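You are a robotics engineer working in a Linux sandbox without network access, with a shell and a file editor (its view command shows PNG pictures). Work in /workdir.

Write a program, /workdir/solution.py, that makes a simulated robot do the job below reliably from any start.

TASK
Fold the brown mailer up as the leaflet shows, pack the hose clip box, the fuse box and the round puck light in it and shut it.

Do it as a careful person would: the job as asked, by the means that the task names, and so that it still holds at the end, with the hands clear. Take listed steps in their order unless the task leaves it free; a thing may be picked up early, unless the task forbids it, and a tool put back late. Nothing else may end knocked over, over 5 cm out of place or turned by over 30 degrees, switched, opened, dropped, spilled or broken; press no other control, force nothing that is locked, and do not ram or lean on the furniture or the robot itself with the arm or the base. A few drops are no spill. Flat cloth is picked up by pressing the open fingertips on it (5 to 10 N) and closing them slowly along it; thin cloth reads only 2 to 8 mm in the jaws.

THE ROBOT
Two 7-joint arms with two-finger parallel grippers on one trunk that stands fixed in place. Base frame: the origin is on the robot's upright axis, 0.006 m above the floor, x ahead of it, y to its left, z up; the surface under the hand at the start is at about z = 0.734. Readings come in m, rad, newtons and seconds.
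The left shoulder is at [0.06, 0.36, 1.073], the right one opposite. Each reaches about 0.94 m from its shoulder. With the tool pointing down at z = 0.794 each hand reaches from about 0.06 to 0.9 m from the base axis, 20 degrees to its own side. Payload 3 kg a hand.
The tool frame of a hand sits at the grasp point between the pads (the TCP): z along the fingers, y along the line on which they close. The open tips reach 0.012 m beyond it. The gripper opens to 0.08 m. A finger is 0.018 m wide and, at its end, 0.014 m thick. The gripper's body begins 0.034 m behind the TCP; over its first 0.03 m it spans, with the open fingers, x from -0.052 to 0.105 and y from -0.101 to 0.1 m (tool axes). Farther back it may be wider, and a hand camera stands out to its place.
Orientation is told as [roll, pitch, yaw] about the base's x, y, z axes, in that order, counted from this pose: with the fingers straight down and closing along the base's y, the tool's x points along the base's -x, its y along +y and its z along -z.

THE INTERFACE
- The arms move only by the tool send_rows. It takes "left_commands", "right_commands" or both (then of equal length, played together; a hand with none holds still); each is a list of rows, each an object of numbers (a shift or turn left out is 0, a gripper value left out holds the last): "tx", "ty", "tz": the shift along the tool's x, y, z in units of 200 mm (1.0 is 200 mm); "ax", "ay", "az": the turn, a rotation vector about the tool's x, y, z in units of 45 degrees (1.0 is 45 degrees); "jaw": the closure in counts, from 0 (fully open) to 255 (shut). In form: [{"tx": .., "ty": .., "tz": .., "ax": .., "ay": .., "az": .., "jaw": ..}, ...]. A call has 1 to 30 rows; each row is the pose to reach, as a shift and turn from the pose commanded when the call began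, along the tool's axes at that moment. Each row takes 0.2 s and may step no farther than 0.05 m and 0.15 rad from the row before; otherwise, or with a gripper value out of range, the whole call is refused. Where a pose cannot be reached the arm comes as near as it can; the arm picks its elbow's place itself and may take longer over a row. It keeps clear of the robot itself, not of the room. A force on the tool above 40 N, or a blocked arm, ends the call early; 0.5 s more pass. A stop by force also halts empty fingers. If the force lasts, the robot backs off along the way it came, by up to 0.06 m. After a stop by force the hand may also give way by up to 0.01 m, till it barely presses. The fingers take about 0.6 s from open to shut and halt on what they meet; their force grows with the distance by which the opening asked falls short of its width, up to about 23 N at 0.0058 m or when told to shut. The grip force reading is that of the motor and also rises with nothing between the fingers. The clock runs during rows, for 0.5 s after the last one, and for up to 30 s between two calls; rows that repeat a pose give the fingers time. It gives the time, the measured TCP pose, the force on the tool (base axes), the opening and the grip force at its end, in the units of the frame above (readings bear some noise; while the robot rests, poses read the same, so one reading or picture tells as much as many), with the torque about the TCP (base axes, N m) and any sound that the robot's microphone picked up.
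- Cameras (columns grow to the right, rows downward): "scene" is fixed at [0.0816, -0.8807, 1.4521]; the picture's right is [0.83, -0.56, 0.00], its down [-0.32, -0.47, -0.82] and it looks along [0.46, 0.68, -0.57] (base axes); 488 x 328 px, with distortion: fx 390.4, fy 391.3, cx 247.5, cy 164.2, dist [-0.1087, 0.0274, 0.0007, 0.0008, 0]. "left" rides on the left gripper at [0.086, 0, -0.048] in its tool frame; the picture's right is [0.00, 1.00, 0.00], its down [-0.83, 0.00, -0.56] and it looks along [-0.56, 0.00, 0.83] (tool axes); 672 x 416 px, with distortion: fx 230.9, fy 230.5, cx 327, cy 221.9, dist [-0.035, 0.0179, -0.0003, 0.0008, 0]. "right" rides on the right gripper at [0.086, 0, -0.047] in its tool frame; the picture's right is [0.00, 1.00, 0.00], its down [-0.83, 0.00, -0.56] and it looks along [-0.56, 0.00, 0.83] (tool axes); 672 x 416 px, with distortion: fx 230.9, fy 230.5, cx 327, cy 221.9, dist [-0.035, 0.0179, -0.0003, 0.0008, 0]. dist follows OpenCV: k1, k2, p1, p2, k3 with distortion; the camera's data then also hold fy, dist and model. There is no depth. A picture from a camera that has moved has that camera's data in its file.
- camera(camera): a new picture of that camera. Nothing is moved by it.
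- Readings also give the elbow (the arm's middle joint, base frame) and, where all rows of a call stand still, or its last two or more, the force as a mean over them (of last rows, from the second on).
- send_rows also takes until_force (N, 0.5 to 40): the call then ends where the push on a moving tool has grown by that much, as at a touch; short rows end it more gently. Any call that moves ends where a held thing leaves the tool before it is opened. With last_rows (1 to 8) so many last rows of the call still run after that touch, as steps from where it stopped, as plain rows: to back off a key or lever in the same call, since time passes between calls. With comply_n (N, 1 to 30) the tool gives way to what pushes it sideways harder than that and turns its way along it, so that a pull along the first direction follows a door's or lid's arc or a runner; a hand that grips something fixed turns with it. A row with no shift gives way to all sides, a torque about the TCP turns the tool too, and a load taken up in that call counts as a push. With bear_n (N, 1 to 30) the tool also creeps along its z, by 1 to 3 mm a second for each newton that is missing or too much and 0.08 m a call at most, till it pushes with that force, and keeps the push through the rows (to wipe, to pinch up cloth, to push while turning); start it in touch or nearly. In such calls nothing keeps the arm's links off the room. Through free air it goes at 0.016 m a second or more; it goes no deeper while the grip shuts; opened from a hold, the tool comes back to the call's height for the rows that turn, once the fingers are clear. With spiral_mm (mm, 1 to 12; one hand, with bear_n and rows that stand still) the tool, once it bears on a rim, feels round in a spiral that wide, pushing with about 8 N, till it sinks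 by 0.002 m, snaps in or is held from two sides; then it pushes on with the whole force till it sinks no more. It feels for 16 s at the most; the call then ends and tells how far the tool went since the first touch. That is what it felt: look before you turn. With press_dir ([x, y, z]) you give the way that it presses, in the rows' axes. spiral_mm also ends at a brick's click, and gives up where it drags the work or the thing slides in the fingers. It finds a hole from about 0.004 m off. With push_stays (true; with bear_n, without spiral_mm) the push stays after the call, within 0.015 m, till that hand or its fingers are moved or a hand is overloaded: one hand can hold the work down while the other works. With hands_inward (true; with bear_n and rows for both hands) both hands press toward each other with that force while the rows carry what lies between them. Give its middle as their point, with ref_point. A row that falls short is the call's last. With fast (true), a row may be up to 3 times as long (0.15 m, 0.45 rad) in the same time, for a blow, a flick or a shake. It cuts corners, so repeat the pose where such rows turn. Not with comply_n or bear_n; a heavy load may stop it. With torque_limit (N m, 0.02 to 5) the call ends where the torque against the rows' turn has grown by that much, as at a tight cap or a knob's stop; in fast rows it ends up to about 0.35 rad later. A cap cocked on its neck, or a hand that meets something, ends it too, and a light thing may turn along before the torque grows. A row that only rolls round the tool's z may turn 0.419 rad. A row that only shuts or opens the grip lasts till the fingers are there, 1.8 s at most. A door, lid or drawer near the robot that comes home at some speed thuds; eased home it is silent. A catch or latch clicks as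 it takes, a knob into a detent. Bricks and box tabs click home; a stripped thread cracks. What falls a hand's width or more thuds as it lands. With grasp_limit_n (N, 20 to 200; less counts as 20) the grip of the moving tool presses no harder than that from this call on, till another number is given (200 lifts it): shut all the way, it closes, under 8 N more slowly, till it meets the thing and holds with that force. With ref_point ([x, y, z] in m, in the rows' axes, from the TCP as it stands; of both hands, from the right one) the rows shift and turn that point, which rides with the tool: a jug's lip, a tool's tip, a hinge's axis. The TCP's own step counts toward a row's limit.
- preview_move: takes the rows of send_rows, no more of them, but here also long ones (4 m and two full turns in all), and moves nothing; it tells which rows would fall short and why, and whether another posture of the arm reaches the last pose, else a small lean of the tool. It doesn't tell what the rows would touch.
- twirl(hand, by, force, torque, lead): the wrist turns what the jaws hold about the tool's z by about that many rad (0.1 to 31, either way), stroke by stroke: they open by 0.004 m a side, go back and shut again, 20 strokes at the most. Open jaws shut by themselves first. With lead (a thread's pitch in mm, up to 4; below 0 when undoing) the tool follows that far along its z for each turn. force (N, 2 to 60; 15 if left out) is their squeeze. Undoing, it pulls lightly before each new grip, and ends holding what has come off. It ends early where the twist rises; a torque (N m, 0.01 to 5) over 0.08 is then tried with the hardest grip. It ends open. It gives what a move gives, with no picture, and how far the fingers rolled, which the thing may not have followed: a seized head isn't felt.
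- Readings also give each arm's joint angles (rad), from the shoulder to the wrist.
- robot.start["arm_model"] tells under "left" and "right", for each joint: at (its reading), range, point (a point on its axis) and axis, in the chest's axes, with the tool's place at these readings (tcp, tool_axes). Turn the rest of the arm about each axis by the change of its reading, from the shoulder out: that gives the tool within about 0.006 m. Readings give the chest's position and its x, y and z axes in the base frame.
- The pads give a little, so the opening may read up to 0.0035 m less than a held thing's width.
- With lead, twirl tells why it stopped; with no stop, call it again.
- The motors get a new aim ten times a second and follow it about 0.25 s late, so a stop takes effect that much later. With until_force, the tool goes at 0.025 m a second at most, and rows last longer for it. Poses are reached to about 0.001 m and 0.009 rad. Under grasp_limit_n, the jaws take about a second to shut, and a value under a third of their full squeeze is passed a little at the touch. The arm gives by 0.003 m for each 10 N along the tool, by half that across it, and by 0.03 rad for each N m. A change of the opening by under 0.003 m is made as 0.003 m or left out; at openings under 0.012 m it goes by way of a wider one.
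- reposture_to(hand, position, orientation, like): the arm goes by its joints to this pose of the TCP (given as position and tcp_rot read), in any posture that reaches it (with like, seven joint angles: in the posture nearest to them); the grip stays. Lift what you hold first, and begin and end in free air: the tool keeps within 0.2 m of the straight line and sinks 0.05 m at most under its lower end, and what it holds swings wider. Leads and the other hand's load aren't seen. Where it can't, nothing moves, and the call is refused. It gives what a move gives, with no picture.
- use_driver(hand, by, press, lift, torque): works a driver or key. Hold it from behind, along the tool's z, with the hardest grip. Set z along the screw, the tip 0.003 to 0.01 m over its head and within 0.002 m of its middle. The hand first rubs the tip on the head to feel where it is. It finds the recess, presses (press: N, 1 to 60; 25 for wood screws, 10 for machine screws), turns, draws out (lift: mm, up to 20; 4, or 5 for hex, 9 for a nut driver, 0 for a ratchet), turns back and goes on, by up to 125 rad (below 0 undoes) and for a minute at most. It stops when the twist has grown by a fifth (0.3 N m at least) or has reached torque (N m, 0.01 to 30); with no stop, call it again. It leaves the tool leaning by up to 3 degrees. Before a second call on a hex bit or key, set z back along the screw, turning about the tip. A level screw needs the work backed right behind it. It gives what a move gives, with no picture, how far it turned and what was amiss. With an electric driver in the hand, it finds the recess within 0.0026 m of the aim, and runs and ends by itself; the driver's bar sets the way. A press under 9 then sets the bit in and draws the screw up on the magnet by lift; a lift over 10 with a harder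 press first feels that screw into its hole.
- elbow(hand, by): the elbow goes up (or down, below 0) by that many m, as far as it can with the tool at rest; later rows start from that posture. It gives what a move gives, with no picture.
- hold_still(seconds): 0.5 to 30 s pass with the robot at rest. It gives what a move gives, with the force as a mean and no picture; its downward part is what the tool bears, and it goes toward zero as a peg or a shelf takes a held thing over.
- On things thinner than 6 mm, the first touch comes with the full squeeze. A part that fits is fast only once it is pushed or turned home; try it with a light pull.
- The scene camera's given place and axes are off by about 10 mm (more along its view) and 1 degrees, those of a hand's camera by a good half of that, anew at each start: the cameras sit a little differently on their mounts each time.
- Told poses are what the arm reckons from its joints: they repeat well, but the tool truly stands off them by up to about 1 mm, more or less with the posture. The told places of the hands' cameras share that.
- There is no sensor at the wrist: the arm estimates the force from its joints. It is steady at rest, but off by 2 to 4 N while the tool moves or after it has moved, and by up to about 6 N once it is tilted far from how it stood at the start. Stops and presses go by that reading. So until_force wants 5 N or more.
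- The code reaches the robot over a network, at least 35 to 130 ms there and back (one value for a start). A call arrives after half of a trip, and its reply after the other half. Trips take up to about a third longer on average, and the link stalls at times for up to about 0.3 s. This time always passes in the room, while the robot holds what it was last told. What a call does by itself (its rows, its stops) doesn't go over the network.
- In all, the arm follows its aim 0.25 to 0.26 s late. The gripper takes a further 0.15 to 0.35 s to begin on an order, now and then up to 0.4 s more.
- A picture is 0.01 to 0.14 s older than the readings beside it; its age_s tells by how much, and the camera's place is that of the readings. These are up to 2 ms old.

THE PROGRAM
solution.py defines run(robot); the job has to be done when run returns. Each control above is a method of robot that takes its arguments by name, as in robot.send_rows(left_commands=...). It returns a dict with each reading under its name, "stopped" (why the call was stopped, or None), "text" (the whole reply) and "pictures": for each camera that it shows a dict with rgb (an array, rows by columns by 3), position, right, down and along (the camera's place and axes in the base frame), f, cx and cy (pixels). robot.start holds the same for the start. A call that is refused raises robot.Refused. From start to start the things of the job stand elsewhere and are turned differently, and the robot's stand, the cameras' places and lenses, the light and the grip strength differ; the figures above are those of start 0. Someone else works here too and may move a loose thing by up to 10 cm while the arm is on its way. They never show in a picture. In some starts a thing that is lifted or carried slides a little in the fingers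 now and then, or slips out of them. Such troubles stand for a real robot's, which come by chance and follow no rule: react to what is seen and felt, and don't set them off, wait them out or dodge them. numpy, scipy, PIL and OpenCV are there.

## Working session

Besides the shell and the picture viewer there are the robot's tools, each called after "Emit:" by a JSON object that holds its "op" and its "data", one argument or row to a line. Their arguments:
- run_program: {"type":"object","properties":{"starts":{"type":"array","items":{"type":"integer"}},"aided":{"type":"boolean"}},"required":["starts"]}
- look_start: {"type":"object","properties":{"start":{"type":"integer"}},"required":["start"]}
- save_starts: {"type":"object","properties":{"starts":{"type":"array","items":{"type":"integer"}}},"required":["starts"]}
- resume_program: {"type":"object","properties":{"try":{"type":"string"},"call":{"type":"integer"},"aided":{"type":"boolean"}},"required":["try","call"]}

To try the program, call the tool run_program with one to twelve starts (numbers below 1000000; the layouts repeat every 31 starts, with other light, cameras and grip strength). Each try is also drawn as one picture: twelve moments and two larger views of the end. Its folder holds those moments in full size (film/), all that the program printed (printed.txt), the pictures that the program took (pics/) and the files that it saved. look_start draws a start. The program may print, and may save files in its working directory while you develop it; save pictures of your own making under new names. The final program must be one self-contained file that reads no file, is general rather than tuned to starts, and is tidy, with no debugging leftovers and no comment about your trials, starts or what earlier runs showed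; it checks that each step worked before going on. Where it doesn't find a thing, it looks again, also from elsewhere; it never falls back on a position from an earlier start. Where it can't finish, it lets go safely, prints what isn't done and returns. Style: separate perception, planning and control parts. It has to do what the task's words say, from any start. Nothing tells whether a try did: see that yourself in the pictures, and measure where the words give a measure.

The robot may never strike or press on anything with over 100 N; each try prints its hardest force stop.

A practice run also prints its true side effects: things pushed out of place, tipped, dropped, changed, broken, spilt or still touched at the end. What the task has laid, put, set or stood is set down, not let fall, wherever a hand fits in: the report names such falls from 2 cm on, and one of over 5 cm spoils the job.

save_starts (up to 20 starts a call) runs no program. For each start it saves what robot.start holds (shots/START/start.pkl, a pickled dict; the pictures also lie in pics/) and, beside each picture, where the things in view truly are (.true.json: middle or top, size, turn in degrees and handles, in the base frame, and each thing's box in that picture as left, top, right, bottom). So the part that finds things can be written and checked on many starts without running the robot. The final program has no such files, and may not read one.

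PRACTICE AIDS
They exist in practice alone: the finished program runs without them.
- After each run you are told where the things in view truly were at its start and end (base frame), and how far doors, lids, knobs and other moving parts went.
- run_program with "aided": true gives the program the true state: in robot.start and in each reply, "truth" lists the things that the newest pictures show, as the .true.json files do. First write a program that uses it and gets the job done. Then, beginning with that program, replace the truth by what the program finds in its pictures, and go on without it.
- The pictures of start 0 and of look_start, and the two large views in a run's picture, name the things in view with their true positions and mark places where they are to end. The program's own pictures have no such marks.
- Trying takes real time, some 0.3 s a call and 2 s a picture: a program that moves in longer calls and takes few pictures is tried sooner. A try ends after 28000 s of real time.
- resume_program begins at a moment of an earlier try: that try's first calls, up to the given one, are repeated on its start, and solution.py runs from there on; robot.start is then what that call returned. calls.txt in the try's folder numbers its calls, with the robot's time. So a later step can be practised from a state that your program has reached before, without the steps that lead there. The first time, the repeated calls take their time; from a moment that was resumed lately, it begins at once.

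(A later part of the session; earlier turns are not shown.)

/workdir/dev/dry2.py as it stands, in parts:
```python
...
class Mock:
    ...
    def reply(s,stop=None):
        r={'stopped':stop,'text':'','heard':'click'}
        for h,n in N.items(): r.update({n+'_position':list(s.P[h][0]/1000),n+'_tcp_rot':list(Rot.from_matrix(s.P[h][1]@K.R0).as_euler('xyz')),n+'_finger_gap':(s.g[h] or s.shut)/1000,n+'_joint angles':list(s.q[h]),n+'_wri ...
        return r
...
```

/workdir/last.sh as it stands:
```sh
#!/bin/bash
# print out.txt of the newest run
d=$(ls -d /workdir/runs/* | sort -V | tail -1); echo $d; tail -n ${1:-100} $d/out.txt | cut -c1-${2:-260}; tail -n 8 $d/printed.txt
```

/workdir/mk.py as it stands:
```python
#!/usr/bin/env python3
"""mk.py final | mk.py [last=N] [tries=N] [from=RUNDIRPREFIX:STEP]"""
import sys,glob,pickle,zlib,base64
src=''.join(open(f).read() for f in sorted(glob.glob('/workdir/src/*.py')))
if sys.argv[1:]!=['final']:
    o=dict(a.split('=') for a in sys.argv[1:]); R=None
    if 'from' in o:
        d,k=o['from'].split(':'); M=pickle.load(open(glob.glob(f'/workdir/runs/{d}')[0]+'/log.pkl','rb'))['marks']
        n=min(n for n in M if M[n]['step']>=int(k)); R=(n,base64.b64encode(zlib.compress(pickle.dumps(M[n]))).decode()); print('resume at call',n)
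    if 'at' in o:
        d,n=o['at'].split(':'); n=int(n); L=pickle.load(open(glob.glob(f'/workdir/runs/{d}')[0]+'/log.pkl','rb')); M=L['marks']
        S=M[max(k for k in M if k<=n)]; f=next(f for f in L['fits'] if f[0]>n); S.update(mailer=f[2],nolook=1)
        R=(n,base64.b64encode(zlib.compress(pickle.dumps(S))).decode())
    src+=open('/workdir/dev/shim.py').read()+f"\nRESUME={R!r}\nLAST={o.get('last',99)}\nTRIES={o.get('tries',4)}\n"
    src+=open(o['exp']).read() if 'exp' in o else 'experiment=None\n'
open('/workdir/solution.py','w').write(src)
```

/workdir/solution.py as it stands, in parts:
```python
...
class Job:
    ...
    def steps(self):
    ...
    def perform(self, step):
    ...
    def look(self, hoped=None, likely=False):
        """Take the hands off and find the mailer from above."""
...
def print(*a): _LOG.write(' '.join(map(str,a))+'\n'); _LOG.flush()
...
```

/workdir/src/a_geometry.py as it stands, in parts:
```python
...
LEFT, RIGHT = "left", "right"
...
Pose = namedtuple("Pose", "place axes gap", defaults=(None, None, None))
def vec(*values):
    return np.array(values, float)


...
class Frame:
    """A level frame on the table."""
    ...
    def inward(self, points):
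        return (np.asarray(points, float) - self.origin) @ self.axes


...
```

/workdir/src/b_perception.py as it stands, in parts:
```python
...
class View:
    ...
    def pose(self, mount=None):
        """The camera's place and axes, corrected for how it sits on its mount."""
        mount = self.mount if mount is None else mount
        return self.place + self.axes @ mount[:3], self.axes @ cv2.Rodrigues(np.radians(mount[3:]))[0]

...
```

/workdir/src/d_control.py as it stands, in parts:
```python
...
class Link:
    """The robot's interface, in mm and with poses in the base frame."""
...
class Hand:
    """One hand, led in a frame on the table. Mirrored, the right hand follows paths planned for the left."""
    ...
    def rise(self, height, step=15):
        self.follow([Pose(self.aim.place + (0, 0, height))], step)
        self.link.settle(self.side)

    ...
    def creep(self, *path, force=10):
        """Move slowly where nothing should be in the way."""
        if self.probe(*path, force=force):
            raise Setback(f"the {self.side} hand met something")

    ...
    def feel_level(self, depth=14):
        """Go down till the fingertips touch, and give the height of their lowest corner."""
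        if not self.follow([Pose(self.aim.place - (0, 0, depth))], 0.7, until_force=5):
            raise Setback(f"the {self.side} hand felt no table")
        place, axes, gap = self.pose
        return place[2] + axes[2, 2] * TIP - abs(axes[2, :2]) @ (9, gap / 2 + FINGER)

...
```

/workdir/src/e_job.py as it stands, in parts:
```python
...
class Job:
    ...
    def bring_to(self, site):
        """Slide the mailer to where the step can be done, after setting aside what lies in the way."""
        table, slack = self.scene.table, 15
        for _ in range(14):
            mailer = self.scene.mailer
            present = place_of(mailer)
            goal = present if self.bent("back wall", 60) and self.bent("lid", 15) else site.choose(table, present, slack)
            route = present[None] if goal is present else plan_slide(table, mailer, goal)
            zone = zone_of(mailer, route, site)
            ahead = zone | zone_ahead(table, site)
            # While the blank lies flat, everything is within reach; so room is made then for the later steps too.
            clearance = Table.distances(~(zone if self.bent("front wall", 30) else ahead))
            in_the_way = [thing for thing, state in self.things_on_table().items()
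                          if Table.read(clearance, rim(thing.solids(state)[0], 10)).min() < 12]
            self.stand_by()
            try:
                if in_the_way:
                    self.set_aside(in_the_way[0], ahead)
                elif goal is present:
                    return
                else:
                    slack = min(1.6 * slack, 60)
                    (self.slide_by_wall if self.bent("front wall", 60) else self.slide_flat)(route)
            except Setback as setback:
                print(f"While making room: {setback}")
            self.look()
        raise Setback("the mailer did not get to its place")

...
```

```bash
cd /workdir && grep -n SURVEY runs/083_start406/out.txt; sed -n '/\[68\]/,/\[105\]/p' runs/083_start406/out.txt | cut -c1-220; echo; grep SURVEY runs/083_start432/out.txt;  tail -32 runs/083_start432/out.txt | cut -c1-260
```

```text
7:SURVEY [ 564.7   -6.3 -137.9] 734.8 |M 2 -1 -0 y-0| [ 0.9  0.7 -7.8 -0.1  0.7 -0.2] [  4.1  -1.4 -13.9   0.3  -0.4   0. ] sites [480.  20.   0.] [450.  40.   0.] [540.   0.   0.] [490.  60.   0.] [540.   0.   0.] [510. -10.  90.]
[68] lift_away+2.set_gap L(-248 -112 45.2) F(-0 0 -3) g45.1 |M 2 -0 -0 y-0|
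[69] lift_away+3.rise L(-247 -112 57.0) F(1 -0 -2) g45.1 |M 2 -0 -0 y-0|
[70] lift_away+5.travel L(-247 -112 339.9) F(-1 1 -0) g45.1 |M 2 -0 -0 y-0|
[71] lift_away+6.approach L(-179 -264 340.0) F(1 1 -0) g80.0 |M 2 -0 -0 y-0|
  [74] SEE2  [ 564.9   -6.9 -137.8] |M 1 -1 -0 y-0| 248/0.96
[78] pick+10.approach L(-247 -112 119.0) F(0 1 -1) g80.0 |M 1 -1 -0 y-0|
[80] pick+15.travel L(-248 -113 45.3) F(1 0 -1) g80.0 |M 1 -1 -0 y-0|
  [81] SHOWS white 0.82
[82] pick+18.creep L(-249 -112 22.1) F(1 0 1) g80.0 |M 1 -1 -0 y-0|
[83] pick+19.set_gap L(-249 -112 22.2) F(1 -0 -0) g53.0 |M 1 -1 -0 y-0|
[84] carry+3.follow L(-249 -112 45.2) F(0 1 -3) g53.0 |M 1 -1 -0 y-0|
[85] carry+3.follow L(-293 -104 45.4) F(2 2 -2) g53.0 |M 1 -1 -0 y-0|
[86] carry+3.follow L(-337 -95 45.8) F(1 1 -2) g53.0 |M 1 -1 -0 y-0|
[87] set_down+2.probe L(-337 -95 22.6) F(2 1 -1) g53.0 |M 1 -1 -0 y-0|
[88] set_down+3.set_gap L(-337 -95 22.6) F(2 1 -0) g80.0 |M 1 -1 -0 y-0|
[89] lift_away+3.rise L(-337 -95 34.7) F(1 -1 -1) g80.0 |M 1 -1 -0 y-0|
[90] lift_away+5.travel L(-338 -96 340.4) F(0 1 -2) g80.0 |M 1 -1 -0 y-0|
[91] lift_away+6.approach L(-179 -265 340.8) F(2 2 -1) g80.0 |M 1 -1 -0 y-0|
  [94] SEE2  [ 565.1   -7.2 -137.8] |M 1 -2 -0 y-0| 244/0.96
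  [94] THING blue 0 [215.9 304.6   0. ] true [214.6 299.2   9.2] 0
  [96] THING blue 0 [215.9 304.6   0. ] true [214.6 299.2   9.2] 0
[97] pick+10.approach L(-105 -341 120.3) F(1 1 -1) g80.0 |M 1 -2 -0 y-0|
[99] pick+15.travel L(-103 -342 45.2) F(2 0 -1) g66.0 |M 1 -2 -0 y-0|
  [100] SHOWS red 0.81
[101] pick+18.creep L(-103 -341 21.7) F(2 1 0) g66.0 |M 1 -2 -0 y-0|
[102] pick+19.set_gap L(-103 -342 21.7) F(2 1 1) g40.7 |M 1 -2 -0 y-0|
[103] carry+3.follow L(-103 -341 44.9) F(1 0 -1) g40.7 |M 1 -2 -0 y-0|
[104] carry+3.follow L(-127 -369 44.4) F(1 2 -1) g40.7 |M 1 -2 -0 y-0|
[105] carry+3.follow L(-152 -398 44.3) F(2 2 -2) g40.7 |M 1 -2 -0 y-0|

SURVEY [388.9  10.7  13.5] 733.1 |M 1 -1 0 y1| [  0.6   1.1 -11.   -0.5  -0.1   0.2] [ 0.1  3.5  5.7 -0.1 -0.2 -0. ] sites [420.  80.   0.] [440. 140.  -5.] [540. 120.   0.] [510. 240.  -5.] [520. 220.   0.] [510.  50.  90.]
[68] slide_flat+8.creep L(85 176 17.7) F(1 0 -3) g0.0 |M 0 -1 0 y0|
[69] slide_flat+10.find_table L(85 176 13.0) F(1 -0 -2) g0.0 |M 0 -1 0 y0| stopped in row 10 (left hand): TOUCH
[70] slide_flat+11.follow L(84 175 14.2) F(2 -0 -2) g0.0 |M 0 -1 0 y0|
[71] slide_flat+7.approach R(-84 -177 44.1) F(-0 -1 0) g0.0 |M 0 -1 0 y0|
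[72] slide_flat+8.creep R(-85 -178 16.5) F(0 -2 0) g0.0 |M 0 -1 0 y0|
[73] slide_flat+10.find_table R(-84 -178 12.7) F(-1 -2 1) g0.0 |M 0 -1 0 y0| stopped in row 8 (right hand): TOUCH
[74] slide_flat+11.follow R(-85 -179 13.8) F(1 0 0) g0.0 |M 0 -1 0 y0|
[75] slide_flat+12.play L(174 215 14.3) F(3 1 -2) g0.0 R(-77 -89 14.1) F(0 -2 1) g0.0 |M 34 66 0 y-12|
[76] lift_away+3.rise L(174 215 26.4) F(3 0 -2) g0.0 |M 34 66 0 y-12|
[77] lift_away+5.travel L(174 214 340.5) F(2 -1 -2) g0.0 |M 34 66 0 y-12|
[78] lift_away+6.approach L(200 271 339.8) F(0 1 -2) g80.0 |M 34 67 0 y-12|
[79] lift_away+3.rise R(-78 -88 26.4) F(-0 -2 -0) g0.0 |M 34 67 0 y-12|
[80] lift_away+5.travel R(-76 -88 339.8) F(2 -1 1) g0.0 |M 34 67 0 y-12|
[81] lift_away+6.approach R(52 -342 339.7) F(1 -1 -1) g80.0 |M 34 67 0 y-12|
  [84] SEE2  [406.7  84.    1.7] |M 0 -0 0 y0| 301/0.99
[86] pin+2.approach L(32 69 50.9) F(2 -1 -3) g80.0 |M 0 -0 0 y0|
[87] pin+3.creep L(33 68 21.3) F(2 1 -3) g80.0 |M 0 -0 0 y0|
[88] pin+4.feel_level L(33 68 18.0) F(1 0 -2) g80.0 |M 0 -0 0 y0| stopped in row 7 (left hand): TOUCH
[89] pin+5.bear_down L(33 67 17.5) F(-4 2 19) g79.8 |M 0 -0 0 y0|
  [90] SEE1  [406.3  84.6   1.7] |M 1 -1 0 y0| 90/0.99
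[91] raise_front_wall+3.approach R(-196 20 41.9) F(1 -1 -0) g80.0 |M 0 -0 0 y0|
[92] raise_front_wall+4.creep R(-196 20 23.9) F(-0 -0 0) g80.0 |M 0 -0 0 y0| right hand SHORT: row 5 (row 5: the arm would meet the robot's body; short by 0.007 m and 0.0 rad)
[93] raise_front_wall+5.find_table R(-196 20 23.9) F(-0 -0 0) g80.0 |M 0 -0 0 y0| right hand SHORT: row 5 (row 5: the arm would meet the robot's body; short by 0.003 m and 0.0 rad)
While trying to raise the front wall: a hand fell short of its aim
[94] lift_away+3.rise R(-196 20 35.2) F(1 -0 0) g80.0 |M 0 -0 0 y0|
[95] lift_away+5.travel R(-196 22 340.5) F(1 -1 1) g80.0 |M 0 -0 0 y0|
[96] lift_away+6.approach R(102 -398 338.5) F(1 -1 0) g80.0 |M 0 -1 0 y0|
[97] lift_away+3.rise L(33 68 22.3) F(2 1 -3) g80.0 |M 0 -0 0 y0|
[98] lift_away+5.travel L(33 69 340.2) F(3 2 -2) g80.0 |M 0 -0 0 y0|
[99] lift_away+6.approach L(122 307 340.3) F(1 1 -1) g80.0 |M 0 -0 0 y0|
  [102] SEE2  [406.9  84.1   1.6] |M 0 -0 0 y0| 295/0.98 F=2
STOPPED could not raise the front wall
```

```bash
cd /workdir && sed -n '/\[113\]/,$p' runs/083_start406/out.txt | cut -c1-220; cat dev/dry2.py; cat dev/rp.py; cat dev/park.py
```

```text
  [113] SEE2  [ 564.8   -5.  -137.8] |M 3 0 -0 y-0| 229/0.88
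  [113] THING blue 0 [211.9 298.3   0. ] true [216.1 300.8   9.2] 0
[117] slide_flat+7.approach L(-84 -175 43.5) F(1 0 -0) g0.0 |M 3 0 -0 y-0|
[118] slide_flat+8.creep L(-84 -175 17.7) F(2 0 -0) g0.0 |M 3 0 -0 y-0|
[119] slide_flat+10.find_table L(-84 -175 13.8) F(2 0 -1) g0.0 |M 3 0 -0 y-0| stopped in row 8 (left hand): TOUCH
[120] slide_flat+11.follow L(-83 -174 14.7) F(2 1 -1) g0.0 |M 3 0 -0 y-0|
[121] slide_flat+7.approach R(85 180 43.8) F(0 1 1) g0.0 |M 3 0 -0 y-0|
[122] slide_flat+8.creep R(84 180 18.1) F(2 -0 -0) g0.0 |M 3 0 -0 y-0|
[123] slide_flat+10.find_table R(84 179 11.8) F(0 0 1) g0.0 |M 3 0 -0 y-0| stopped in row 12 (right hand): TOUCH
[124] slide_flat+11.follow R(85 180 13.0) F(0 -0 -1) g0.0 |M 3 0 -0 y-0|
[125] slide_flat+12.play L(114 -248 14.6) F(-0 1 -2) g0.0 R(-68 97 13.5) F(2 2 -0) g0.0 |M 14 -72 -0 y51|
[126] slide_flat+12.play L(132 -245 14.1) F(0 1 0) g0.0 R(-82 82 13.6) F(2 3 -1) g0.0 |M 15 -80 -0 y56|
[127] lift_away+3.rise L(131 -244 25.9) F(3 1 -2) g0.0 |M 15 -80 -0 y56|
[128] lift_away+5.travel L(131 -243 340.4) F(1 1 -3) g0.0 |M 15 -80 -0 y56|
[129] lift_away+6.approach L(-179 -263 340.0) F(1 1 -1) g80.0 |M 15 -80 -0 y56|
[130] lift_away+3.rise R(-83 83 25.7) F(-1 2 -1) g0.0 |M 15 -80 -0 y56|
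[131] lift_away+5.travel R(-83 82 340.2) F(-1 1 -0) g0.0 |M 15 -80 -0 y56|
[132] lift_away+6.approach R(241 200 340.7) F(-1 1 -0) g79.6 |M 15 -80 -0 y56|
  [135] SEE2  [503.7  43.5 -81.8] |M -1 -4 -0 y-0| 278/0.99
STOPPED the mailer did not get to its place
"""kinematic dry run of stages: dry2.py STEP x,y,yaw ..."""
import sys,glob,json,pickle; sys.path.insert(0,'/workdir/dev')
import model as K, numpy as np, math
from scipy.spatial.transform import Rotation as Rot
G={}; exec(compile(''.join(open(f).read() for f in sorted(glob.glob('/workdir/src/*.py'))),'sol','exec'),G); globals().update({k:v for k,v in G.items() if not k.startswith('__')})
G['seat_in_hand']=lambda *a:None
N={'L':'left','R':'right'}
class Mock:
    class Refused(Exception): pass
    def __init__(s):
        s.P={h:(vec(500,280*g,1080),attitude(0,-20)) for h,g in (('L',1),('R',-1))}; s.q={h:K.ik(h,*s.P[h])[0] for h in 'LR'}; s.g={h:80 for h in 'LR'}; s.W={}; s.start=s.reply(); s.n=0; s.floor=740; s.shut=2.9
    def reply(s,stop=None):
        r={'stopped':stop,'text':'','heard':'click'}
        for h,n in N.items(): r.update({n+'_position':list(s.P[h][0]/1000),n+'_tcp_rot':list(Rot.from_matrix(s.P[h][1]@K.R0).as_euler('xyz')),n+'_finger_gap':(s.g[h] or s.shut)/1000,n+'_joint angles':list(s.q[h]),n+'_wrist_force':[0,0,0]})
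        return r
    def send_rows(s,**kw):
        s.n+=1; rows={h:kw[N[h]+'_commands'] for h in 'LR' if N[h]+'_commands' in kw}; P0=dict(s.P); stop=None; f=sys._getframe(1)
        while not isinstance(f.f_locals.get('self'),Job): f=f.f_back
        tag=f'{f.f_code.co_name}+{f.f_lineno-f.f_code.co_firstlineno}'
        def warn(k,v,txt):
            if k not in s.W or v<s.W[k][0]: s.W[k]=(v,txt+'@'+tag)
        n=len(next(iter(rows.values()))); last=None
        for i in range(n):
            for h,rr in rows.items():
                r=rr[i]; p,R=P0[h]; old=s.P[h]
                s.P[h]=(p+R@vec(r['tx'],r['ty'],r['tz'])*200,R@Rot.from_rotvec(vec(r['ax'],r['ay'],r['az'])*math.pi/4).as_matrix())
                if 'jaw' in r: s.g[h]=80*(1-r['jaw']/255)
                lo=min((P[:,2].min()-s.floor,k) for k,P in K.hand(*s.P[h],s.g[h]).items())
                if 'until_force' in kw and lo[0]<0: stop='as was asked'; s.P[h]=(s.P[h][0]-[0,0,lo[0]],s.P[h][1])
                elif lo[0]<(-1 if lo[1][:3]=='tip' else 22 if lo[1][:3]!='fin' else 0): warn('table'+h,lo[0],f'{h}{lo[1]} z={lo[0]:.0f}')
            key=np.r_[[np.r_[s.P[h][0],200*s.P[h][1].ravel()] for h in 'LR']]
            if last is None or np.abs(key-last).max()>15 or i==n-1 or stop:
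                last=key
                for h in rows:
                    s.q[h],e=K.ik(h,*s.P[h],s.q[h],None); m=np.minimum(s.q[h]-K.LIM[:,0],K.LIM[:,1]-s.q[h])
                    if e>0.004: warn('ik'+h,-e,f'{h} IK {e:.3f} j{m.argmin()+1}')
                    elif m.min()<0.06: warn('lim'+h,m.min(),f'{h} lim j{m.argmin()+1}')
                if np.linalg.norm(s.P['L'][0]-s.P['R'][0])<450:
                    g=K.armgap(s.q['L'],s.q['R'])[0]
                    if g[0]<35: warn('arm',g[0],f'arms {g[0]:.0f} {g[1]}-{g[2]}')
                    for a,b,d in K.near(K.hand(*s.P['L'],s.g['L']),K.hand(*s.P['R'],s.g['R']),12): warn('hand',d,f'hands {d} L{a}-R{b}')
            if stop: break
        return s.reply(stop)
    def hold_still(s,seconds): return s.reply()
    def reposture_to(s,hand,position,orientation,like):
        h=hand[0].upper(); s.q[h],e=K.ik(h,*s.P[h],like,None); return s.reply()
def trial(k,x,y,yaw,to=None):
    R=Mock(); job=Job(R); sc=job.scene; sc.mailer={**dict.fromkeys(PANELS,0.),'x':x,'y':y,'yaw':yaw,'z':740}; steps=job.steps()
    for st in steps[:k]: sc.mailer.update(st.creases)
    if k>5: sc.latched.add(LEFT)
    job.view=lambda side:None; sc.locate_mailer=lambda *a,**k:True
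    TH={HOSE_CLIPS:(480,-400,30),PUCK:(560,500,0),FUSES:(700,400,80)}
    sc.locate_thing=lambda t,*a:dict(zip(('x','y','yaw','z','oversize'),(*TH[t],740,0)))
    sc.table=Table.__new__(Table); sc.table.inside=sc.table.room=np.full(Table.GRID.shape[:2],300.)
    if 'pack' in steps[k].name: R.shut=[t for t in THINGS if t.name in steps[k].name][0].width
    job.look(); job.stand_by()
    if to: (job.slide_flat if k==0 else job.slide_by_wall)(plan_slide(sc.table,sc.mailer,vec(*to)))
    else: steps[k].act()
    job.look(); print(k,steps[k].name[:22],(x,y,yaw),to or '',R.n,'; '.join(v[1] for v in R.W.values()),flush=True)
if __name__=='__main__':
    for k in sys.argv[1].split(','):
        for a in sys.argv[2:]:
            v=[int(t) for t in a.split(',')]; trial(int(k),*v[:3],v[3:])
"""load a run's pictures as Views"""
import sys,glob,pickle,numpy as np,cv2
from PIL import Image
exec(''.join(open(f).read() for f in sorted(glob.glob('/workdir/src/*.py'))))
np.set_printoptions(precision=1,suppress=True,linewidth=200)
class Run:
    def __init__(s,name):
        s.d=glob.glob(f'/workdir/runs/{name}')[0]; s.L=pickle.load(open(s.d+'/log.pkl','rb')); s.pics=s.L['pics']; s.marks=s.L['marks']
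    def scene(s,n):
        k=max([k for k in s.marks if k<=n] or [min(s.marks)]); S=s.marks[k]; sc=Scene(); sc.mailer,sc.cameras,sc.latched=dict(S['mailer']),s.cams(S),set(S['latched'])
        sc.table=Table.__new__(Table); sc.table.inside,sc.table.room=np.float32(S['inside']),np.float32(S['room']); return sc
    def file(s,n): return sorted(glob.glob(s.d+'/pics/*.png'),key=lambda f:int(f.split('/')[-1].split('_')[0]))[sorted(s.pics).index(n)-len(s.pics)]
    def rgb(s,n): return np.array(Image.open(s.file(n)).convert('RGB'))
    def show(s,ns,masks=True,out='/tmp/m.png',solids=None):
        rows=[]
        for n in ns:
            v=s.view(n); im=s.rgb(n)
            if solids is not None:
                d=s.pics[n][1]; K=np.array([[d['f'],0,d['cx']],[0,d['fy'],d['cy']],[0,0,1]]); im=cv2.undistort(im,K,np.array(d['dist']))
                for so in solids: cv2.polylines(im,[cv2.convexHull(np.int32(v.project(so)[0]))],True,(255,255,0),1)
            m=v.masks; k=np.uint8(np.clip(np.dstack([m['red']*255+m['card']*140+m['white']*255,m['table']*90+m['teal']*40+m['card']*90+m['white']*255,m['blue']*255+m['white']*255]),0,255))
            rows.append(np.vstack([im,k]) if masks else im)
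        while len(rows)%2 and len(rows)>1: rows.append(rows[0]*0)
        Image.fromarray(np.vstack([np.hstack(rows[i:i+2]) for i in range(0,len(rows),2)])).save(out)
    def view(s,n):
        cam,data,pose,truth=s.pics[n]; return View(s.scene(n).cameras[cam],{**data,'rgb':s.rgb(n)},finger_solids(Pose(*pose)))
    def truth(s,n): return s.pics[n][3]
    def cams(s,S):
        if not hasattr(s,'C'):
            s.C={h:Camera(h) for h in HANDS}
            for h in HANDS:
                s.C[h].mount=S['mounts'][h]; n=sorted(k for k in s.pics if s.pics[k][0]==h)[1]; s.C[h].cast=S.get('casts',{}).get(h); cam,data,pose,_=s.pics[n]; View(s.C[h],{**data,'rgb':s.rgb(n)},finger_solids(Pose(*pose)))
        return s.C
exec(open('/workdir/dev/rp.py').read())
import os
def layouts():
    seen=set()
    for d in sorted(glob.glob('/workdir/runs/*'))[::-1]:
        st=int(d.split('start')[1])
        if st%31 in seen or not os.path.exists(d+'/log.pkl'): continue
        try: r=Run(d[14:])
        except Exception: continue
        if not r.pics or min(r.pics)>5 or not r.marks or not r.truth(min(r.pics)): continue
        seen.add(st%31); sc=r.scene(0); tr={}
        for n in sorted(r.pics)[:10]: tr.update(r.truth(n))
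        yield st%31,sc.table,sc.mailer,{t:dict(x=1000*tr[t.name]['centre'][0],y=1000*tr[t.name]['centre'][1],yaw=tr[t.name]['yaw'],z=sc.mailer['z'],oversize=0) for t in THINGS}
def hr(T,pts,yaw): return Table.read(T.room,spread_over([(*p,yaw) for p in pts],rim(HAND_PLAN))).min()
if __name__=='__main__':
  for k,T,m,th in layouts():
    o=f'{k} {place_of(m).round()}'; slack=15
    for it in range(14):
        p=place_of(m); g=FRONT_SITE.choose(T,p,slack); route=p[None] if g is p else plan_slide(T,m,g)
        z=zone_of(m,route,FRONT_SITE)|zone_ahead(T,FRONT_SITE); c=Table.distances(~z)
        way=[t for t,s in th.items() if Table.read(c,rim(t.solids(s)[0],10)).min()<12]
        if way:
            t=way[0]; s=th[t]; h=LEFT if s['y']>m['y'] else RIGHT; a=place_of(s)[:2]; nb=[place_of(v)[:2] for j,v in th.items() if j!=t]
            yaw=grip_yaw(T.room,t,s,nb,h); q=parking_place(T,z,a,nb,h); s.update(x=q[0],y=q[1]); via=detour(T.room,a,q)
            w=hr(T,[*np.linspace(a,via,8),*np.linspace(via,q,8)],yaw); o+=f' {t.colour[0]}'+(f'({hr(T,[a],yaw):.0f},{w:.0f})' if w<15 else '')
        elif g is p: break
        else:
            slack=min(60,slack*1.6); P=notch_paths(T,route); n=len(P[LEFT])
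            if not n: o+=' STUCK'; break
            Y={h:round(math.degrees(math.atan2(-P[h][0].axes[1,0],-P[h][0].axes[0,0]))) for h in HANDS}; o+=str(list(Y.values())) if list(Y.values())!=[-60,60] else ""; w=min(hr(T,[x.place[:2] for x in P[h]],Y[h]) for h in HANDS); cw=Table.read(T.room,spread_over(route[:n],np.vstack(card_plan(m)))).min()
            o+=f' S{n}/{len(route)+1}'+(f'(h{w:.0f} c{cw:.0f})' if min(w,cw)<15 else ''); m.update(zip(('x','y','yaw'),route[min(n,len(route))-1]))
    for i,S in enumerate(SITES):
        w=Table.read(T.room,spread_over([S.choose(T)],rim(S.hands))).min(); o+=f' site{i}:{w:.0f}' if w<12 else ''
    for t,s in th.items():
        h=LEFT if s['y']>0 else RIGHT; w=hr(T,[place_of(s)[:2]],grip_yaw(T.room,t,s,[],h)); o+=f' pack {t.colour}:{w:.0f}' if w<15 else ''
    print(o.replace('. ',' ').replace('.]',']'))
```

```bash
cd /workdir && grep -h "robot's body" runs/*/out.txt | cut -c1-200 | awk '{print $2}' | sort | uniq -c; for d in runs/0[5-8]*; do f=$d/out.txt; [ -f $f ] && { x=$(grep -B8 -m1 "raise_front_wall+3" $f | grep SEE1 | tail -1 | cut -c1-50); [ -n "$x" ] && echo "$d $x"; }; done | sed 's/\[ */ /g; s/\]/ /g' | awk '{print $4,$5,$6,$1}' | sort -n | head -30
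```

```text
      1 raise_front_wall+4.creep
      1 raise_front_wall+5.find_table
404.9 79.2 2.2 runs/065_start29
406.3 84.6 1.7 runs/083_start432
407.4 84.4 1.5 runs/069_start29
439.8 19. -1.5 runs/073_start335
441.4 17.7 -1.7 runs/076_start366
452. 21.9 0.7 runs/069_start6
452.1 20. 2.2 runs/065_start6
452.1 20.3 2.2 runs/063_start6
452.7 19. 1.1 runs/080_start378
453.9 20.2 3.9 runs/053_start6
454.6 18.8 -1.3 runs/075_start340
454.9 19.3 -2.5 runs/063_start0
456.8 25.2 2.1 runs/072_start325
457.5 23. 1.6 runs/071_start325
458.8 20.5 -2.7 runs/080_start372
462.9 17.3 -0.7 runs/073_start334
463.3 20.1 -4.2 runs/053_start7
464.1 19.2 0.1 runs/053_start0
464.5 20.8 -2.6 runs/063_start4
465. 61.2 5.4 runs/073_start333
467.5 17.7 0.3 runs/080_start377
468.1 20.7 1.1 runs/072_start327
468.7 16.2 -2.2 runs/053_start5
468.8 19.3 -1.4 runs/053_start4
469.2 17.6 0.8 runs/076_start368
469.6 17.3 0.9 runs/077_start337
470.5 10. -1.9 runs/065_start20
471.1 16.6 -2. runs/069_start20
471.2 19. -1.3 runs/080_start379
472.5 17.1 -0.9 runs/071_start317
```

```bash
cd /workdir && grep -h -A7 -m1 "raise_front_wall+3" runs/065_start29/out.txt runs/069_start29/out.txt | cut -c1-220; grep -h SURVEY runs/065_start29/out.txt runs/069_start29/out.txt | cut -c1-250; cat > exp/step0.py <<'E'
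def experiment(job,spy):
    job.look(); job.perform(job.steps()[0]); print('FINISHED')
E
./mk.py tries=1 at=083_start406:132 exp=exp/step0.py && sed -i 's/for _ in range(14):/for _ in range(2):/' solution.py
```

```text
[86] raise_front_wall+3.approach R(-196 21 43.5) F(1 -0 0) g79.7 |M 0 0 -0 y-0|
[87] raise_front_wall+4.creep R(-194 20 16.7) F(-2 -1 3) g79.7 |M 0 0 -0 y-0|
[88] raise_front_wall+5.find_table R(-194 20 11.6) F(-1 -1 6) g79.7 |M 0 0 -0 y-0|
While trying to raise the front wall: the right hand felt no table
  [97] SEE2  [404.9  78.3   2.2] |M 0 1 -0 y-0| 303/0.99 F=1
[99] pin+2.approach L(31 68 50.3) F(-0 -0 0) g80.0 |M 0 1 -0 y-0|
[100] pin+3.creep L(32 67 21.8) F(1 1 -0) g80.0 |M 0 1 -0 y-0|
[101] pin+4.feel_level L(33 67 17.1) F(1 0 1) g80.0 |M 0 1 -0 y-0| stopped in row 11 (left hand): TOUCH
--
[89] raise_front_wall+3.approach R(-194 20 41.6) F(-0 0 0) g80.0 |M 1 0 -0 y0|
[90] raise_front_wall+4.creep R(-196 20 17.2) F(-0 1 -0) g80.0 |M 1 0 -0 y0|
[91] raise_front_wall+5.find_table R(-195 20 12.2) F(-1 0 1) g80.0 |M 1 0 -0 y0| stopped in row 11 (right hand): TOUCH
[92] raise_front_wall+7.follow R(-183 20 11.9) F(-11 -1 5) g77.8 |M 2 0 -0 y0|
[93] raise_front_wall+8.follow R(-179 20 62.9) F(2 -1 1) g80.0 |M 4 0 -0 y0| F=14
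[94] raise_front_wall+9.follow R(-188 -92 14.2) F(0 -0 1) g80.0 |M 4 0 -0 y0|
[95] raise_front_wall+10.follow R(-70 -91 45.9) F(-4 -1 11) g78.8 |M 5 -1 -0 y0| F=142 Lfe=-12 Rfe=-12
[96] raise_front_wall+11.wait L(36 68 17.0) F(2 2 19) g79.7 R(-69 -91 45.0) F(-2 -0 9) g79.4 |M 5 -1 -0 y0| F=144 Lfe=-21 Rfe=-21
SURVEY [389.3   9.9  13.6] 746.9 |M -0 0 -0 y0| [-0.9 -6.9 10.  -0.  -0.4  0.1] [-5.9  3.1 -0.3 -0.1  0.2 -0.2] sites [420.  80.   0.] [440. 140.  -5.] [540. 120.   0.] [510. 240.  -5.] [520. 220.   0.] [510.  50.  90.]
SURVEY [389.2   9.8  13.6] 746.9 |M -0 0 -0 y0| [-0.9 -7.2  9.9 -0.1 -0.4  0.1] [-5.8  3.  -0.3 -0.1  0.2 -0.2] sites [420.  80.   0.] [440. 140.  -5.] [540. 120.   0.] [510. 240.  -5.] [530. 220.   0.] [510.  50.  90.]
```

Emit:
{"op": "resume_program", "data": {
  "try": "083_start406",
  "call": 132,
  "aided": true
}}

```text
start 406: the program ran to its end; ended at 363 s after 50 calls; force stops 0; side effects: none; picture: runs/084_start406/film.png
truly, at the start (base frame, m): brown mailer middle [0.563, -0.007, 0.736], turned 132.0 degrees; hose clip box middle [0.607, -0.373, 0.744], turned -123.0 degrees; brown mailer inside top [0.56, -0.009, 0.737], turned 132.0 degrees; fuse box middle [0.411, 0.315, 0.743], turned -98.0 degrees; round puck light middle [0.668, 0.24, 0.743], turned -78.0 degrees; brown mailer left back ear middle [0.578, -0.167, 0.736], turned to 0.0 degrees (shut 90.0, open 0.0); brown mailer left lid wing middle [0.498, -0.225, 0.736], turned to 0.0 degrees (shut 90.0, open 0.0); brown mailer back wall middle [0.49, -0.073, 0.736], turned to -0.0 degrees (shut 90.0, open 0.0); brown mailer lid middle [0.419, -0.138, 0.736], turned to 0.0 degrees (shut 90.0, open 0.0); brown mailer right front ear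 middle [0.547, 0.154, 0.736], turned to -0.0 degrees (shut 90.0, open 0.0); brown mailer left outer wall middle [0.655, -0.108, 0.736], turned to 0.0 degrees (shut 90.0, open 0.0); brown mailer left wall top middle [0.681, -0.136, 0.736], turned to 0.0 degrees (shut 90.0, open 0.0); brown mailer tuck flap middle [0.351, -0.201, 0.736], turned to -0.0 degrees (shut 90.0, open 0.0); brown mailer left inner wall middle [0.705, -0.163, 0.736], turned to 0.0 degrees (shut 90.0, open 0.0); brown mailer right lid wing middle [0.339, -0.052, 0.736], turned to 0.0 degrees (shut 90.0, open 0.0); brown mailer right inner wall middle [0.42, 0.149, 0.736], turned to 0.0 degrees (shut 90.0, open 0.0)
truly, at the end (base frame, m): brown mailer middle [0.481, 0.02, 0.736], turned -92.0 degrees; hose clip box middle [0.607, -0.373, 0.744], turned -123.0 degrees; brown mailer inside top [0.485, 0.02, 0.737], turned -92.0 degrees; fuse box middle [0.41, 0.389, 0.743], turned -98.0 degrees; round puck light middle [0.749, 0.291, 0.743], turned -82.0 degrees; brown mailer left front ear middle [0.415, 0.151, 0.768], turned to -10.3 degrees (shut 90.0, open 0.0); brown mailer right front ear middle [0.404, -0.105, 0.768], turned to -10.3 degrees (shut 90.0, open 0.0); brown mailer left outer wall middle [0.487, 0.157, 0.736], turned to 0.0 degrees (shut 90.0, open 0.0); brown mailer left wall top middle [0.489, 0.195, 0.736], turned to 0.0 degrees (shut 90.0, open 0.0); brown mailer right back ear middle [0.572, -0.113, 0.736], turned to 0.4 degrees (shut 90.0, open 0.0); brown mailer left back ear middle [0.583, 0.145, 0.736], turned to 0.0 degrees (shut 90.0, open 0.0); brown mailer right outer wall middle [0.475, -0.117, 0.736], turned to 0.0 degrees (shut 90.0, open 0.0); brown mailer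 right wall top middle [0.474, -0.155, 0.736], turned to 0.1 degrees (shut 90.0, open 0.0); brown mailer left inner wall middle [0.49, 0.231, 0.736], turned to 0.0 degrees (shut 90.0, open 0.0); brown mailer right inner wall middle [0.472, -0.191, 0.736], turned to 0.0 degrees (shut 90.0, open 0.0); brown mailer front wall middle [0.414, 0.023, 0.77], turned to 84.8 degrees (shut 90.0, open 0.0)
truly, parts that move: brown mailer left back ear turns from 90 (shut) to 0 (open) degrees: 0 at the start, 0 to 0 on the way, 0 at the end; brown mailer left lid wing turns from 90 (shut) to 0 (open) degrees: 0 at the start, 0 to 0 on the way, 0 at the end; brown mailer back wall turns from 90 (shut) to 0 (open) degrees: -0 at the start, -0 to -0 on the way, 0 at the end; brown mailer lid turns from 90 (shut) to 0 (open) degrees: 0 at the start, 0 to 0 on the way, -0 at the end; brown mailer right front ear turns from 90 (shut) to 0 (open) degrees: -0 at the start, -24.8 to -0 on the way, -10.3 at the end; brown mailer left outer wall turns from 90 (shut) to 0 (open) degrees: 0 at the start, 0 to 0.2 on the way, 0 at the end; brown mailer left wall top turns from 90 (shut) to 0 (open) degrees: 0 at the start, 0 to 0 on the way, 0 at the end; brown mailer tuck flap turns from 90 (shut) to 0 (open) degrees: -0 at the start, -0 to -0 on the way, 0 at the end
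```

```bash
cd /workdir && ./last.sh 50 240
```

```text
/workdir/runs/084_start406
  [135] SEE2  [503.7  43.3 -81.8] |M -1 -4 -0 y-0| 270/0.96
  [135] THING blue 0 [433.8  45.4   0. ] true [426.8  43.    9.2] 0
[139] slide_flat+7.approach L(-81 180 43.5) F(1 -1 -1) g0.0 |M -1 -4 -0 y-0|
[140] slide_flat+8.creep L(-82 179 17.5) F(2 -1 0) g0.0 |M -1 -4 -0 y-0|
[141] slide_flat+10.find_table L(-81 179 13.0) F(3 -1 0) g0.0 |M -1 -4 -0 y-0| stopped in row 11 (left hand): TOUCH
[142] slide_flat+11.follow L(-82 179 14.1) F(3 -1 -1) g0.0 |M -1 -4 -0 y-0|
[143] slide_flat+7.approach R(84 -180 44.2) F(2 1 0) g0.0 |M -1 -4 -0 y-0|
[144] slide_flat+8.creep R(84 -180 17.4) F(1 0 3) g0.0 |M -1 -4 -0 y-0|
[145] slide_flat+11.follow R(84 -179 12.8) F(1 -0 2) g0.0 |M -1 -4 -0 y-0|
[146] slide_flat+12.play L(-214 11 14.3) F(-2 -0 -2) g0.0 R(161 -93 13.0) F(1 1 -0) g0.0 |M -22 -40 -0 y47|
[147] slide_flat+12.play L(-166 -89 15.0) F(0 1 -0) g0.0 R(209 37 13.4) F(1 -2 -0) g0.0 |M 20 -29 -0 y80|
[148] lift_away+3.rise L(-166 -89 26.5) F(2 0 -2) g0.0 |M 20 -29 -0 y80|
[149] lift_away+5.travel L(-165 -88 340.4) F(2 -1 -2) g0.0 |M 20 -29 -0 y80|
[150] lift_away+6.approach L(-305 61 338.9) F(1 0 -1) g80.0 |M 20 -29 -0 y80|
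[151] lift_away+3.rise R(208 37 25.0) F(1 1 -1) g0.0 |M 20 -29 -0 y80|
[152] lift_away+5.travel R(209 37 340.6) F(2 1 -2) g0.0 |M 20 -29 -0 y80|
[153] lift_away+6.approach R(352 -34 340.0) F(1 1 -0) g80.0 |M 20 -29 -0 y80|
  [156] SEE2  [479.7  19.5  -1.9] |M -2 -1 -0 y-0| 298/0.99
[160] pin+2.approach R(30 -68 51.5) F(-0 -2 -1) g80.0 |M -2 -1 -0 y-0|
[161] pin+3.creep R(32 -68 20.6) F(-0 -0 1) g80.0 |M -2 -1 -0 y-0|
[162] pin+4.feel_level R(33 -68 17.3) F(-0 -2 2) g80.0 |M -2 -1 -0 y-0| stopped in row 9 (right hand): TOUCH
[163] pin+5.bear_down R(33 -68 16.9) F(-6 -6 19) g79.6 |M -2 -1 -0 y-0|
  [164] SEE1  [479.2  21.4  -1.9] |M -1 -2 -0 y-0| 96/0.99
[165] raise_front_wall+3.approach L(-195 -19 41.4) F(-1 -2 1) g80.0 |M -2 0 -0 y-0|
[166] raise_front_wall+4.creep L(-195 -20 16.6) F(-2 -1 -1) g80.0 |M -2 0 -0 y-0|
[167] raise_front_wall+5.find_table L(-195 -20 10.5) F(0 -0 -2) g80.0 |M -2 0 -0 y-0| stopped in row 13 (left hand): TOUCH
[168] raise_front_wall+7.follow L(-183 -21 10.7) F(-12 1 4) g77.5 |M 0 1 -0 y-0|
[169] raise_front_wall+8.follow L(-179 -20 61.7) F(-0 -1 -1) g80.0 |M 2 1 -0 y-0| F=14
[170] raise_front_wall+9.follow L(-188 92 11.8) F(-1 -1 -2) g80.0 |M 2 1 -0 y-0|
[171] raise_front_wall+10.follow L(-71 92 42.8) F(-9 1 10) g78.1 |M 3 2 -0 y-1| F=143 Lfe=-14 Rfe=-14
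[172] raise_front_wall+11.wait L(-70 92 41.7) F(-7 -0 7) g78.7 R(37 -67 16.9) F(1 -1 20) g79.8 |M 3 2 -0 y-1| F=145 Lfe=-25 Rfe=-25
[173] raise_front_wall+12.follow L(-149 110 127.4) F(-1 -2 -2) g80.0 |M 3 2 -0 y-1| F=85 Lfe=-10 Rfe=-10
[174] lift_away+3.rise L(-150 110 139.9) F(-1 -2 -3) g80.0 |M 3 2 -0 y-1|
[175] lift_away+5.travel L(-149 111 340.1) F(-0 -3 -2) g80.0 |M 3 2 -0 y-1|
[176] lift_away+6.approach L(30 310 339.5) F(0 -1 -0) g80.0 |M 3 2 -0 y-1|
[177] lift_away+3.rise R(32 -68 20.0) F(1 -2 -2) g80.0 |M 1 1 -0 y-0|
[178] lift_away+5.travel R(32 -69 340.8) F(2 -0 -1) g80.0 |M 1 1 -0 y-0|
[179] lift_away+6.approach R(52 -328 338.8) F(1 -1 -1) g80.0 |M 1 1 -0 y-0|
  [182] SEE2  [483.6  19.6  -2.6] |M -3 0 -0 y1| 262/0.92 F=85(85) Lfe=-0(-10) Rfe=-0(-10)
FINISHED
```

```bash
cd /workdir && sed -n 76,112p runs/082_start406/calls.txt | tr '\n' ';'; sed -n 1,200p src/b_perception.py
```

```text
76 137.5 s send_rows;77 138.9 s send_rows;78 139.8 s send_rows;79 143.2 s send_rows;80 146.0 s send_rows;81 146.9 s send_rows;82 150.1 s send_rows;83 153.3 s send_rows;84 156.1 s send_rows;85 156.1 s camera;86 156.2 s camera;87 158.7 s send_rows;88 160.1 s reposture_to;89 163.7 s reposture_to;90 167.6 s send_rows;91 169.4 s send_rows;92 171.6 s send_rows;93 172.6 s send_rows;94 175.8 s send_rows;95 178.2 s send_rows;96 180.9 s send_rows;97 181.0 s camera;98 181.1 s camera;99 183.6 s send_rows;100 184.6 s reposture_to;101 186.2 s reposture_to;102 190.1 s send_rows;103 191.9 s send_rows;104 194.3 s send_rows;105 195.3 s send_rows;106 198.4 s send_rows;107 200.8 s send_rows;108 203.6 s send_rows;109 203.6 s camera;110 203.7 s camera;111 206.4 s send_rows;112 207.5 s reposture_to;# ======================================================================================================
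# Perception: outlines of known shapes, fitted to the colours in the hand cameras' pictures
# ======================================================================================================


class Camera:
    """What is learnt of a hand's camera: how it sits on its mount (3 shifts, 3 turns), and its colour cast."""

    def __init__(self, hand):
        self.hand, self.mount, self.cast = hand, np.zeros(6), None

    def balance(self, rgb, fingers):
        """Free a picture of the cast that the white fingers showed in the first one."""
        if self.cast is None:
            pixels = rgb[cv2.erode(fingers, np.ones((9, 9))) > 0]
            white = np.median(pixels[pixels[:, 1] >= np.percentile(pixels[:, 1], 70)], axis=0)
            self.cast = white / white[1]
        return rgb / self.cast


class View:
    """One picture of a hand camera, freed of distortion and sorted by colour."""

    def __init__(self, camera, picture, fingers):
        self.hand, self.mount, self.shape = camera.hand, camera.mount, picture["rgb"].shape[:2]
        self.place = 1000 * vec(*picture["position"])
        self.axes = np.array([picture["right"], picture["down"], picture["along"]], float).T
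        self.focal, self.middle = vec(picture["f"], picture.get("fy", picture["f"])), vec(picture["cx"], picture["cy"])
        lens = np.vstack([np.c_[np.diag(self.focal), self.middle], (0, 0, 1)])
        fingers = self.render(fingers)
        rgb = camera.balance(cv2.undistort(np.float32(picture["rgb"]), lens, vec(*picture.get("dist", [0] * 4))), fingers)
        red, green, blue = cv2.split(cv2.GaussianBlur(rgb, (0, 0), 0.8) + 8)
        r, b = np.log(red / green), np.log(blue / green)
        clear = (green > 14) & (cv2.dilate(fingers, np.ones((5, 5))) == 0)
        table = clear & (r < -0.06) & (b > -0.22) & (b < 0.16) & (b < -r * 0.6)
        teal = table & (r < -0.16)
        top = self._table_top(teal)
        card = clear & (r > 0.07) & (r < 0.52) & (b < -0.17)
        bright = green > 1.3 * cv2.blur(green, (151, 151))
        self.masks = {"table": table, "teal": teal, "card": card & top, "clear": clear,
                      "red": top & clear & (r > 0.65) & (b > -0.45),
                      "blue": top & clear & (b > 0.27) & (r < -0.3),
                      "white": top & clear & bright & (abs(r - 0.02) < 0.12) & (abs(b + 0.03) < 0.16)}
        self.rgb = cv2.GaussianBlur(rgb, (0, 0), 0.6)
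        self.vote = np.float32(card & top) - table

    @staticmethod
    def _table_top(teal):
        _, labels, stats, _ = cv2.connectedComponentsWithStats(cv2.erode(np.uint8(teal), np.ones((3, 3))))
        large = stats[:, cv2.CC_STAT_AREA] > 400
        large[0] = False
        top = np.zeros(teal.shape, np.uint8)
        if large.any():
            cv2.fillConvexPoly(top, cv2.convexHull(cv2.findNonZero(np.uint8(large[labels]))), 1)
        return top > 0

    def pose(self, mount=None):
        """The camera's place and axes, corrected for how it sits on its mount."""
        mount = self.mount if mount is None else mount
        return self.place + self.axes @ mount[:3], self.axes @ cv2.Rodrigues(np.radians(mount[3:]))[0]

    def project(self, points, mount=None):
        """Pixels and depths of points in the base frame."""
        place, axes = self.pose(mount)
        local = (points - place) @ axes
        return self.middle + self.focal * local[..., :2] / np.maximum(local[..., 2:], 5), local[..., 2]

    def on_level(self, pixels, z):
        """Where the pixels' rays meet the level z."""
        place, axes = self.pose()
        rays = np.c_[(pixels - self.middle) / self.focal, np.ones(len(pixels))] @ axes.T
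        return place + rays * (z - place[2]) / np.minimum(rays[:, 2:], -1e-3)

    def render(self, solids):
        mask = np.zeros(self.shape, np.uint8)
        pixels = np.int32(8 * self.project(np.vstack(solids))[0])
        for part in np.split(pixels, np.cumsum([len(s) for s in solids])[:-1]):
            cv2.fillConvexPoly(mask, cv2.convexHull(part), 1, shift=3)
        return mask

    def shows(self, colour, solids):
        """Whether a good part of where the solids would be has that colour."""
        place = self.masks[colour][(self.render(solids) > 0) & self.masks["clear"]]
        return place.sum() > 0.4 * len(place)

    def edge_images(self, colour):
        """What lies inside an outline of that colour, what lies outside, and what falls across it."""
        inside = np.float32(self.masks[colour])
        outside = np.float32(self.masks["table"] if colour == "card" else self.masks["clear"] & ~self.masks[colour])
        if colour == "white":
            return inside, outside, cv2.GaussianBlur(inside, (0, 0), 1)
        return inside, outside, self.rgb @ np.float32({"card": (1, 0, -1), "red": (1, -1, 0), "blue": (0, -1, 1)}[colour])


def sample(image, pixels):
    return cv2.remap(image, np.float32(pixels[..., 0]), np.float32(pixels[..., 1]), cv2.INTER_LINEAR)


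def outline_samples(view, solids):
    """Points on the solids' common outline: as weights of their corners, and with outward normals."""
    corners = np.vstack(solids)
    pixels, depths = view.project(corners)
    weights, normals, hulls, first = [], [], [], 0
    for solid in solids:
        ring = first + cv2.convexHull(np.float32(pixels[first:first + len(solid)]), returnPoints=False).ravel()
        first += len(solid)
        runs = pixels[np.roll(ring, -1)] - pixels[ring]
        lengths = np.linalg.norm(runs, axis=1) + 1e-9
        outward = np.c_[runs[:, 1], -runs[:, 0]] / lengths[:, None]
        hulls.append((outward, (outward * pixels[ring]).sum(1)))
        for a, b, length, normal in zip(ring, np.roll(ring, -1), lengths, outward):
            count = min(round(length / 6), 30) if min(depths[a], depths[b]) > 20 else 0
            block = np.zeros((count, len(corners)))
            block[:, a] = (np.arange(count) + 0.5) / max(count, 1)
            block[:, b] = 1 - block[:, a]
            weights.append(block)
            normals.append(np.tile(normal, (count, 1)))
    weights, normals = np.vstack(weights), np.vstack(normals)
    spots = view.project(weights @ corners)[0]
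    keep = ((spots > 4) & (spots < vec(*view.vote.shape[::-1]) - 5)).all(1)
    for (outward, offsets), reach in itertools.product(hulls, (0.5, 4)):
        keep &= ((spots + reach * normals) @ outward.T - offsets).max(1) > 0
    return weights[keep], spots[keep], normals[keep]


def find_edges(images, spots, normals, reach):
    """How far along each normal the nearest edge lies (nan: none), and whether the spot is in plain sight."""
    steps = np.arange(-reach - 3, reach + 3.1, 0.5)
    inside, outside, level = (sample(i, spots[:, None] + steps[:, None] * normals[:, None]) for i in images)
    slope = level[:, 4:-6] - level[:, 6:-4]
    before, peak, after = slope[:, :-2], slope[:, 1:-1], slope[:, 2:]
    edge = (peak >= before) & (peak > after) & (inside[:, :-12] > 0.5) & (outside[:, 12:] > 0.5)
    edge &= peak > 0.15 * (level[:, :-12] - level[:, 12:])
    places = steps[6:-6] + 0.25 * (after - before) / np.maximum(2 * peak - before - after, 1e-6)
    nearest = np.where(edge, abs(places), np.inf).argmin(1)
    found = np.where(edge.any(1), places[np.arange(len(spots)), nearest], np.nan)
    known = (inside + outside)[:, len(steps) // 2 + np.array([-6, 6])] > 0.5
    return found, known.all(1)


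Fit = namedtuple("Fit", "state matched share")  # share: of the outline in sight, the part that lies on an edge


def fit_outline(solids, guess, slack, views, colour="card", calibrate=False, prior=None):
    """Fit the values named in slack (each with its expected spread), and if asked the cameras' mounts."""
    names, prior = list(slack), prior or guess
    images = [view.edge_images(colour) for view in views]
    extra = [0.0] * (12 if calibrate else 0)
    values, expected = vec(*(guess[n] for n in names), *extra), vec(*(prior[n] for n in names), *extra)
    spread = vec(*slack.values(), *([6, 6, 8, 0.7, 0.7, 0.7] * 2)[:len(extra)])

    def unpack(v):
        return {**guess, **dict(zip(names, v))}, dict(zip(HANDS, v[len(names):].reshape(-1, 6)))

    def across(v, edges):
        state, mounts = unpack(v)
        corners = np.vstack(solids(state))
        return np.concatenate([(view.project(w @ corners, mounts.get(view.hand))[0] * n).sum(1) for view, w, n in edges])

    for reach in (16, 12, 8, 5, 3, 3):
        state, mounts = unpack(values)
        edges, targets, in_sight = [], [], 0
        for view, image in zip(views, images):
            view.mount[:] = mounts.get(view.hand, view.mount)
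            weights, spots, normals = outline_samples(view, solids(state))
            if len(spots):
                found, known = find_edges(image, spots, normals, reach)
                hit = ~np.isnan(found)
                edges.append((view, weights[hit], normals[hit]))
                targets.append(((spots * normals).sum(1) + found)[hit])
                in_sight += (known | hit).sum()
        if sum(map(len, targets)) < 6:
            return Fit(guess, 0, 0.0)
        targets = np.concatenate(targets)
        error = targets - across(values, edges)
        slopes = np.array([(across(values + 0.01 * d, edges) - targets + error) / 0.01 for d in np.eye(len(values))]).T
        slopes[abs(slopes) < 0.05] = 0  # an edge next to a crease tells nothing of its angle
        step = np.zeros(len(values))
        for _ in range(4):
            trust = 1 / (1 + ((error - slopes @ step) / (reach / 4)) ** 2)
            normal = slopes.T * trust @ slopes + np.diag(spread ** -2)
            step = np.linalg.solve(normal, slopes.T * trust @ error + (expected - values) / spread ** 2)
        values = values + step
    matched = int((abs(error - slopes @ step) < 1.5).sum())
    return Fit(unpack(values)[0], matched, matched / in_sight)


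def cover(state, views):
    """How many more pixels of card than of table the mailer's model covers."""
    solids = mailer_solids(state)
    return sum(view.vote[view.render(solids) > 0].sum() for view in views)


def climb(guess, slack, views):
    """Move the values named in slack till the cover is best."""
    def score(state):
        return cover(state, views) - 60 * sum(abs(state[name] - guess[name]) / slack[name] for name in slack)

    state, best = guess, score(guess)
    for scale in (1, 0.5, 0.2, 0.08):
```

```bash
cd /workdir && cat > exp/probe406.py <<'E'
def run(robot):
    link=Link(robot); p=link.pose(LEFT); m=[t for t in robot.start['truth'] if t['name']=='brown mailer'][0]
    F=Frame(*(1000*vec(*m['centre'][:2])),m['yaw']+90,1000*m['centre'][2]-1.5)
    print(m, p.place, F.inward(p.place), np.degrees(robot.start['left_tcp_rot']))
    h=Hand(link,LEFT,Frame(z=p.place[2]-43.5))
    for i in range(4):
        h.creep(Pose((*p.place[:2],17.5))); print(h.pose.place,link.reply['left_wrist_force'])
        print(h.feel_level(),link.pose(LEFT).place,link.reply['stopped'],link.reply['left_wrist_force'])
        h.rise(20)
E
./mk.py exp=exp/probe406.py
```

```text
(no output)
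```

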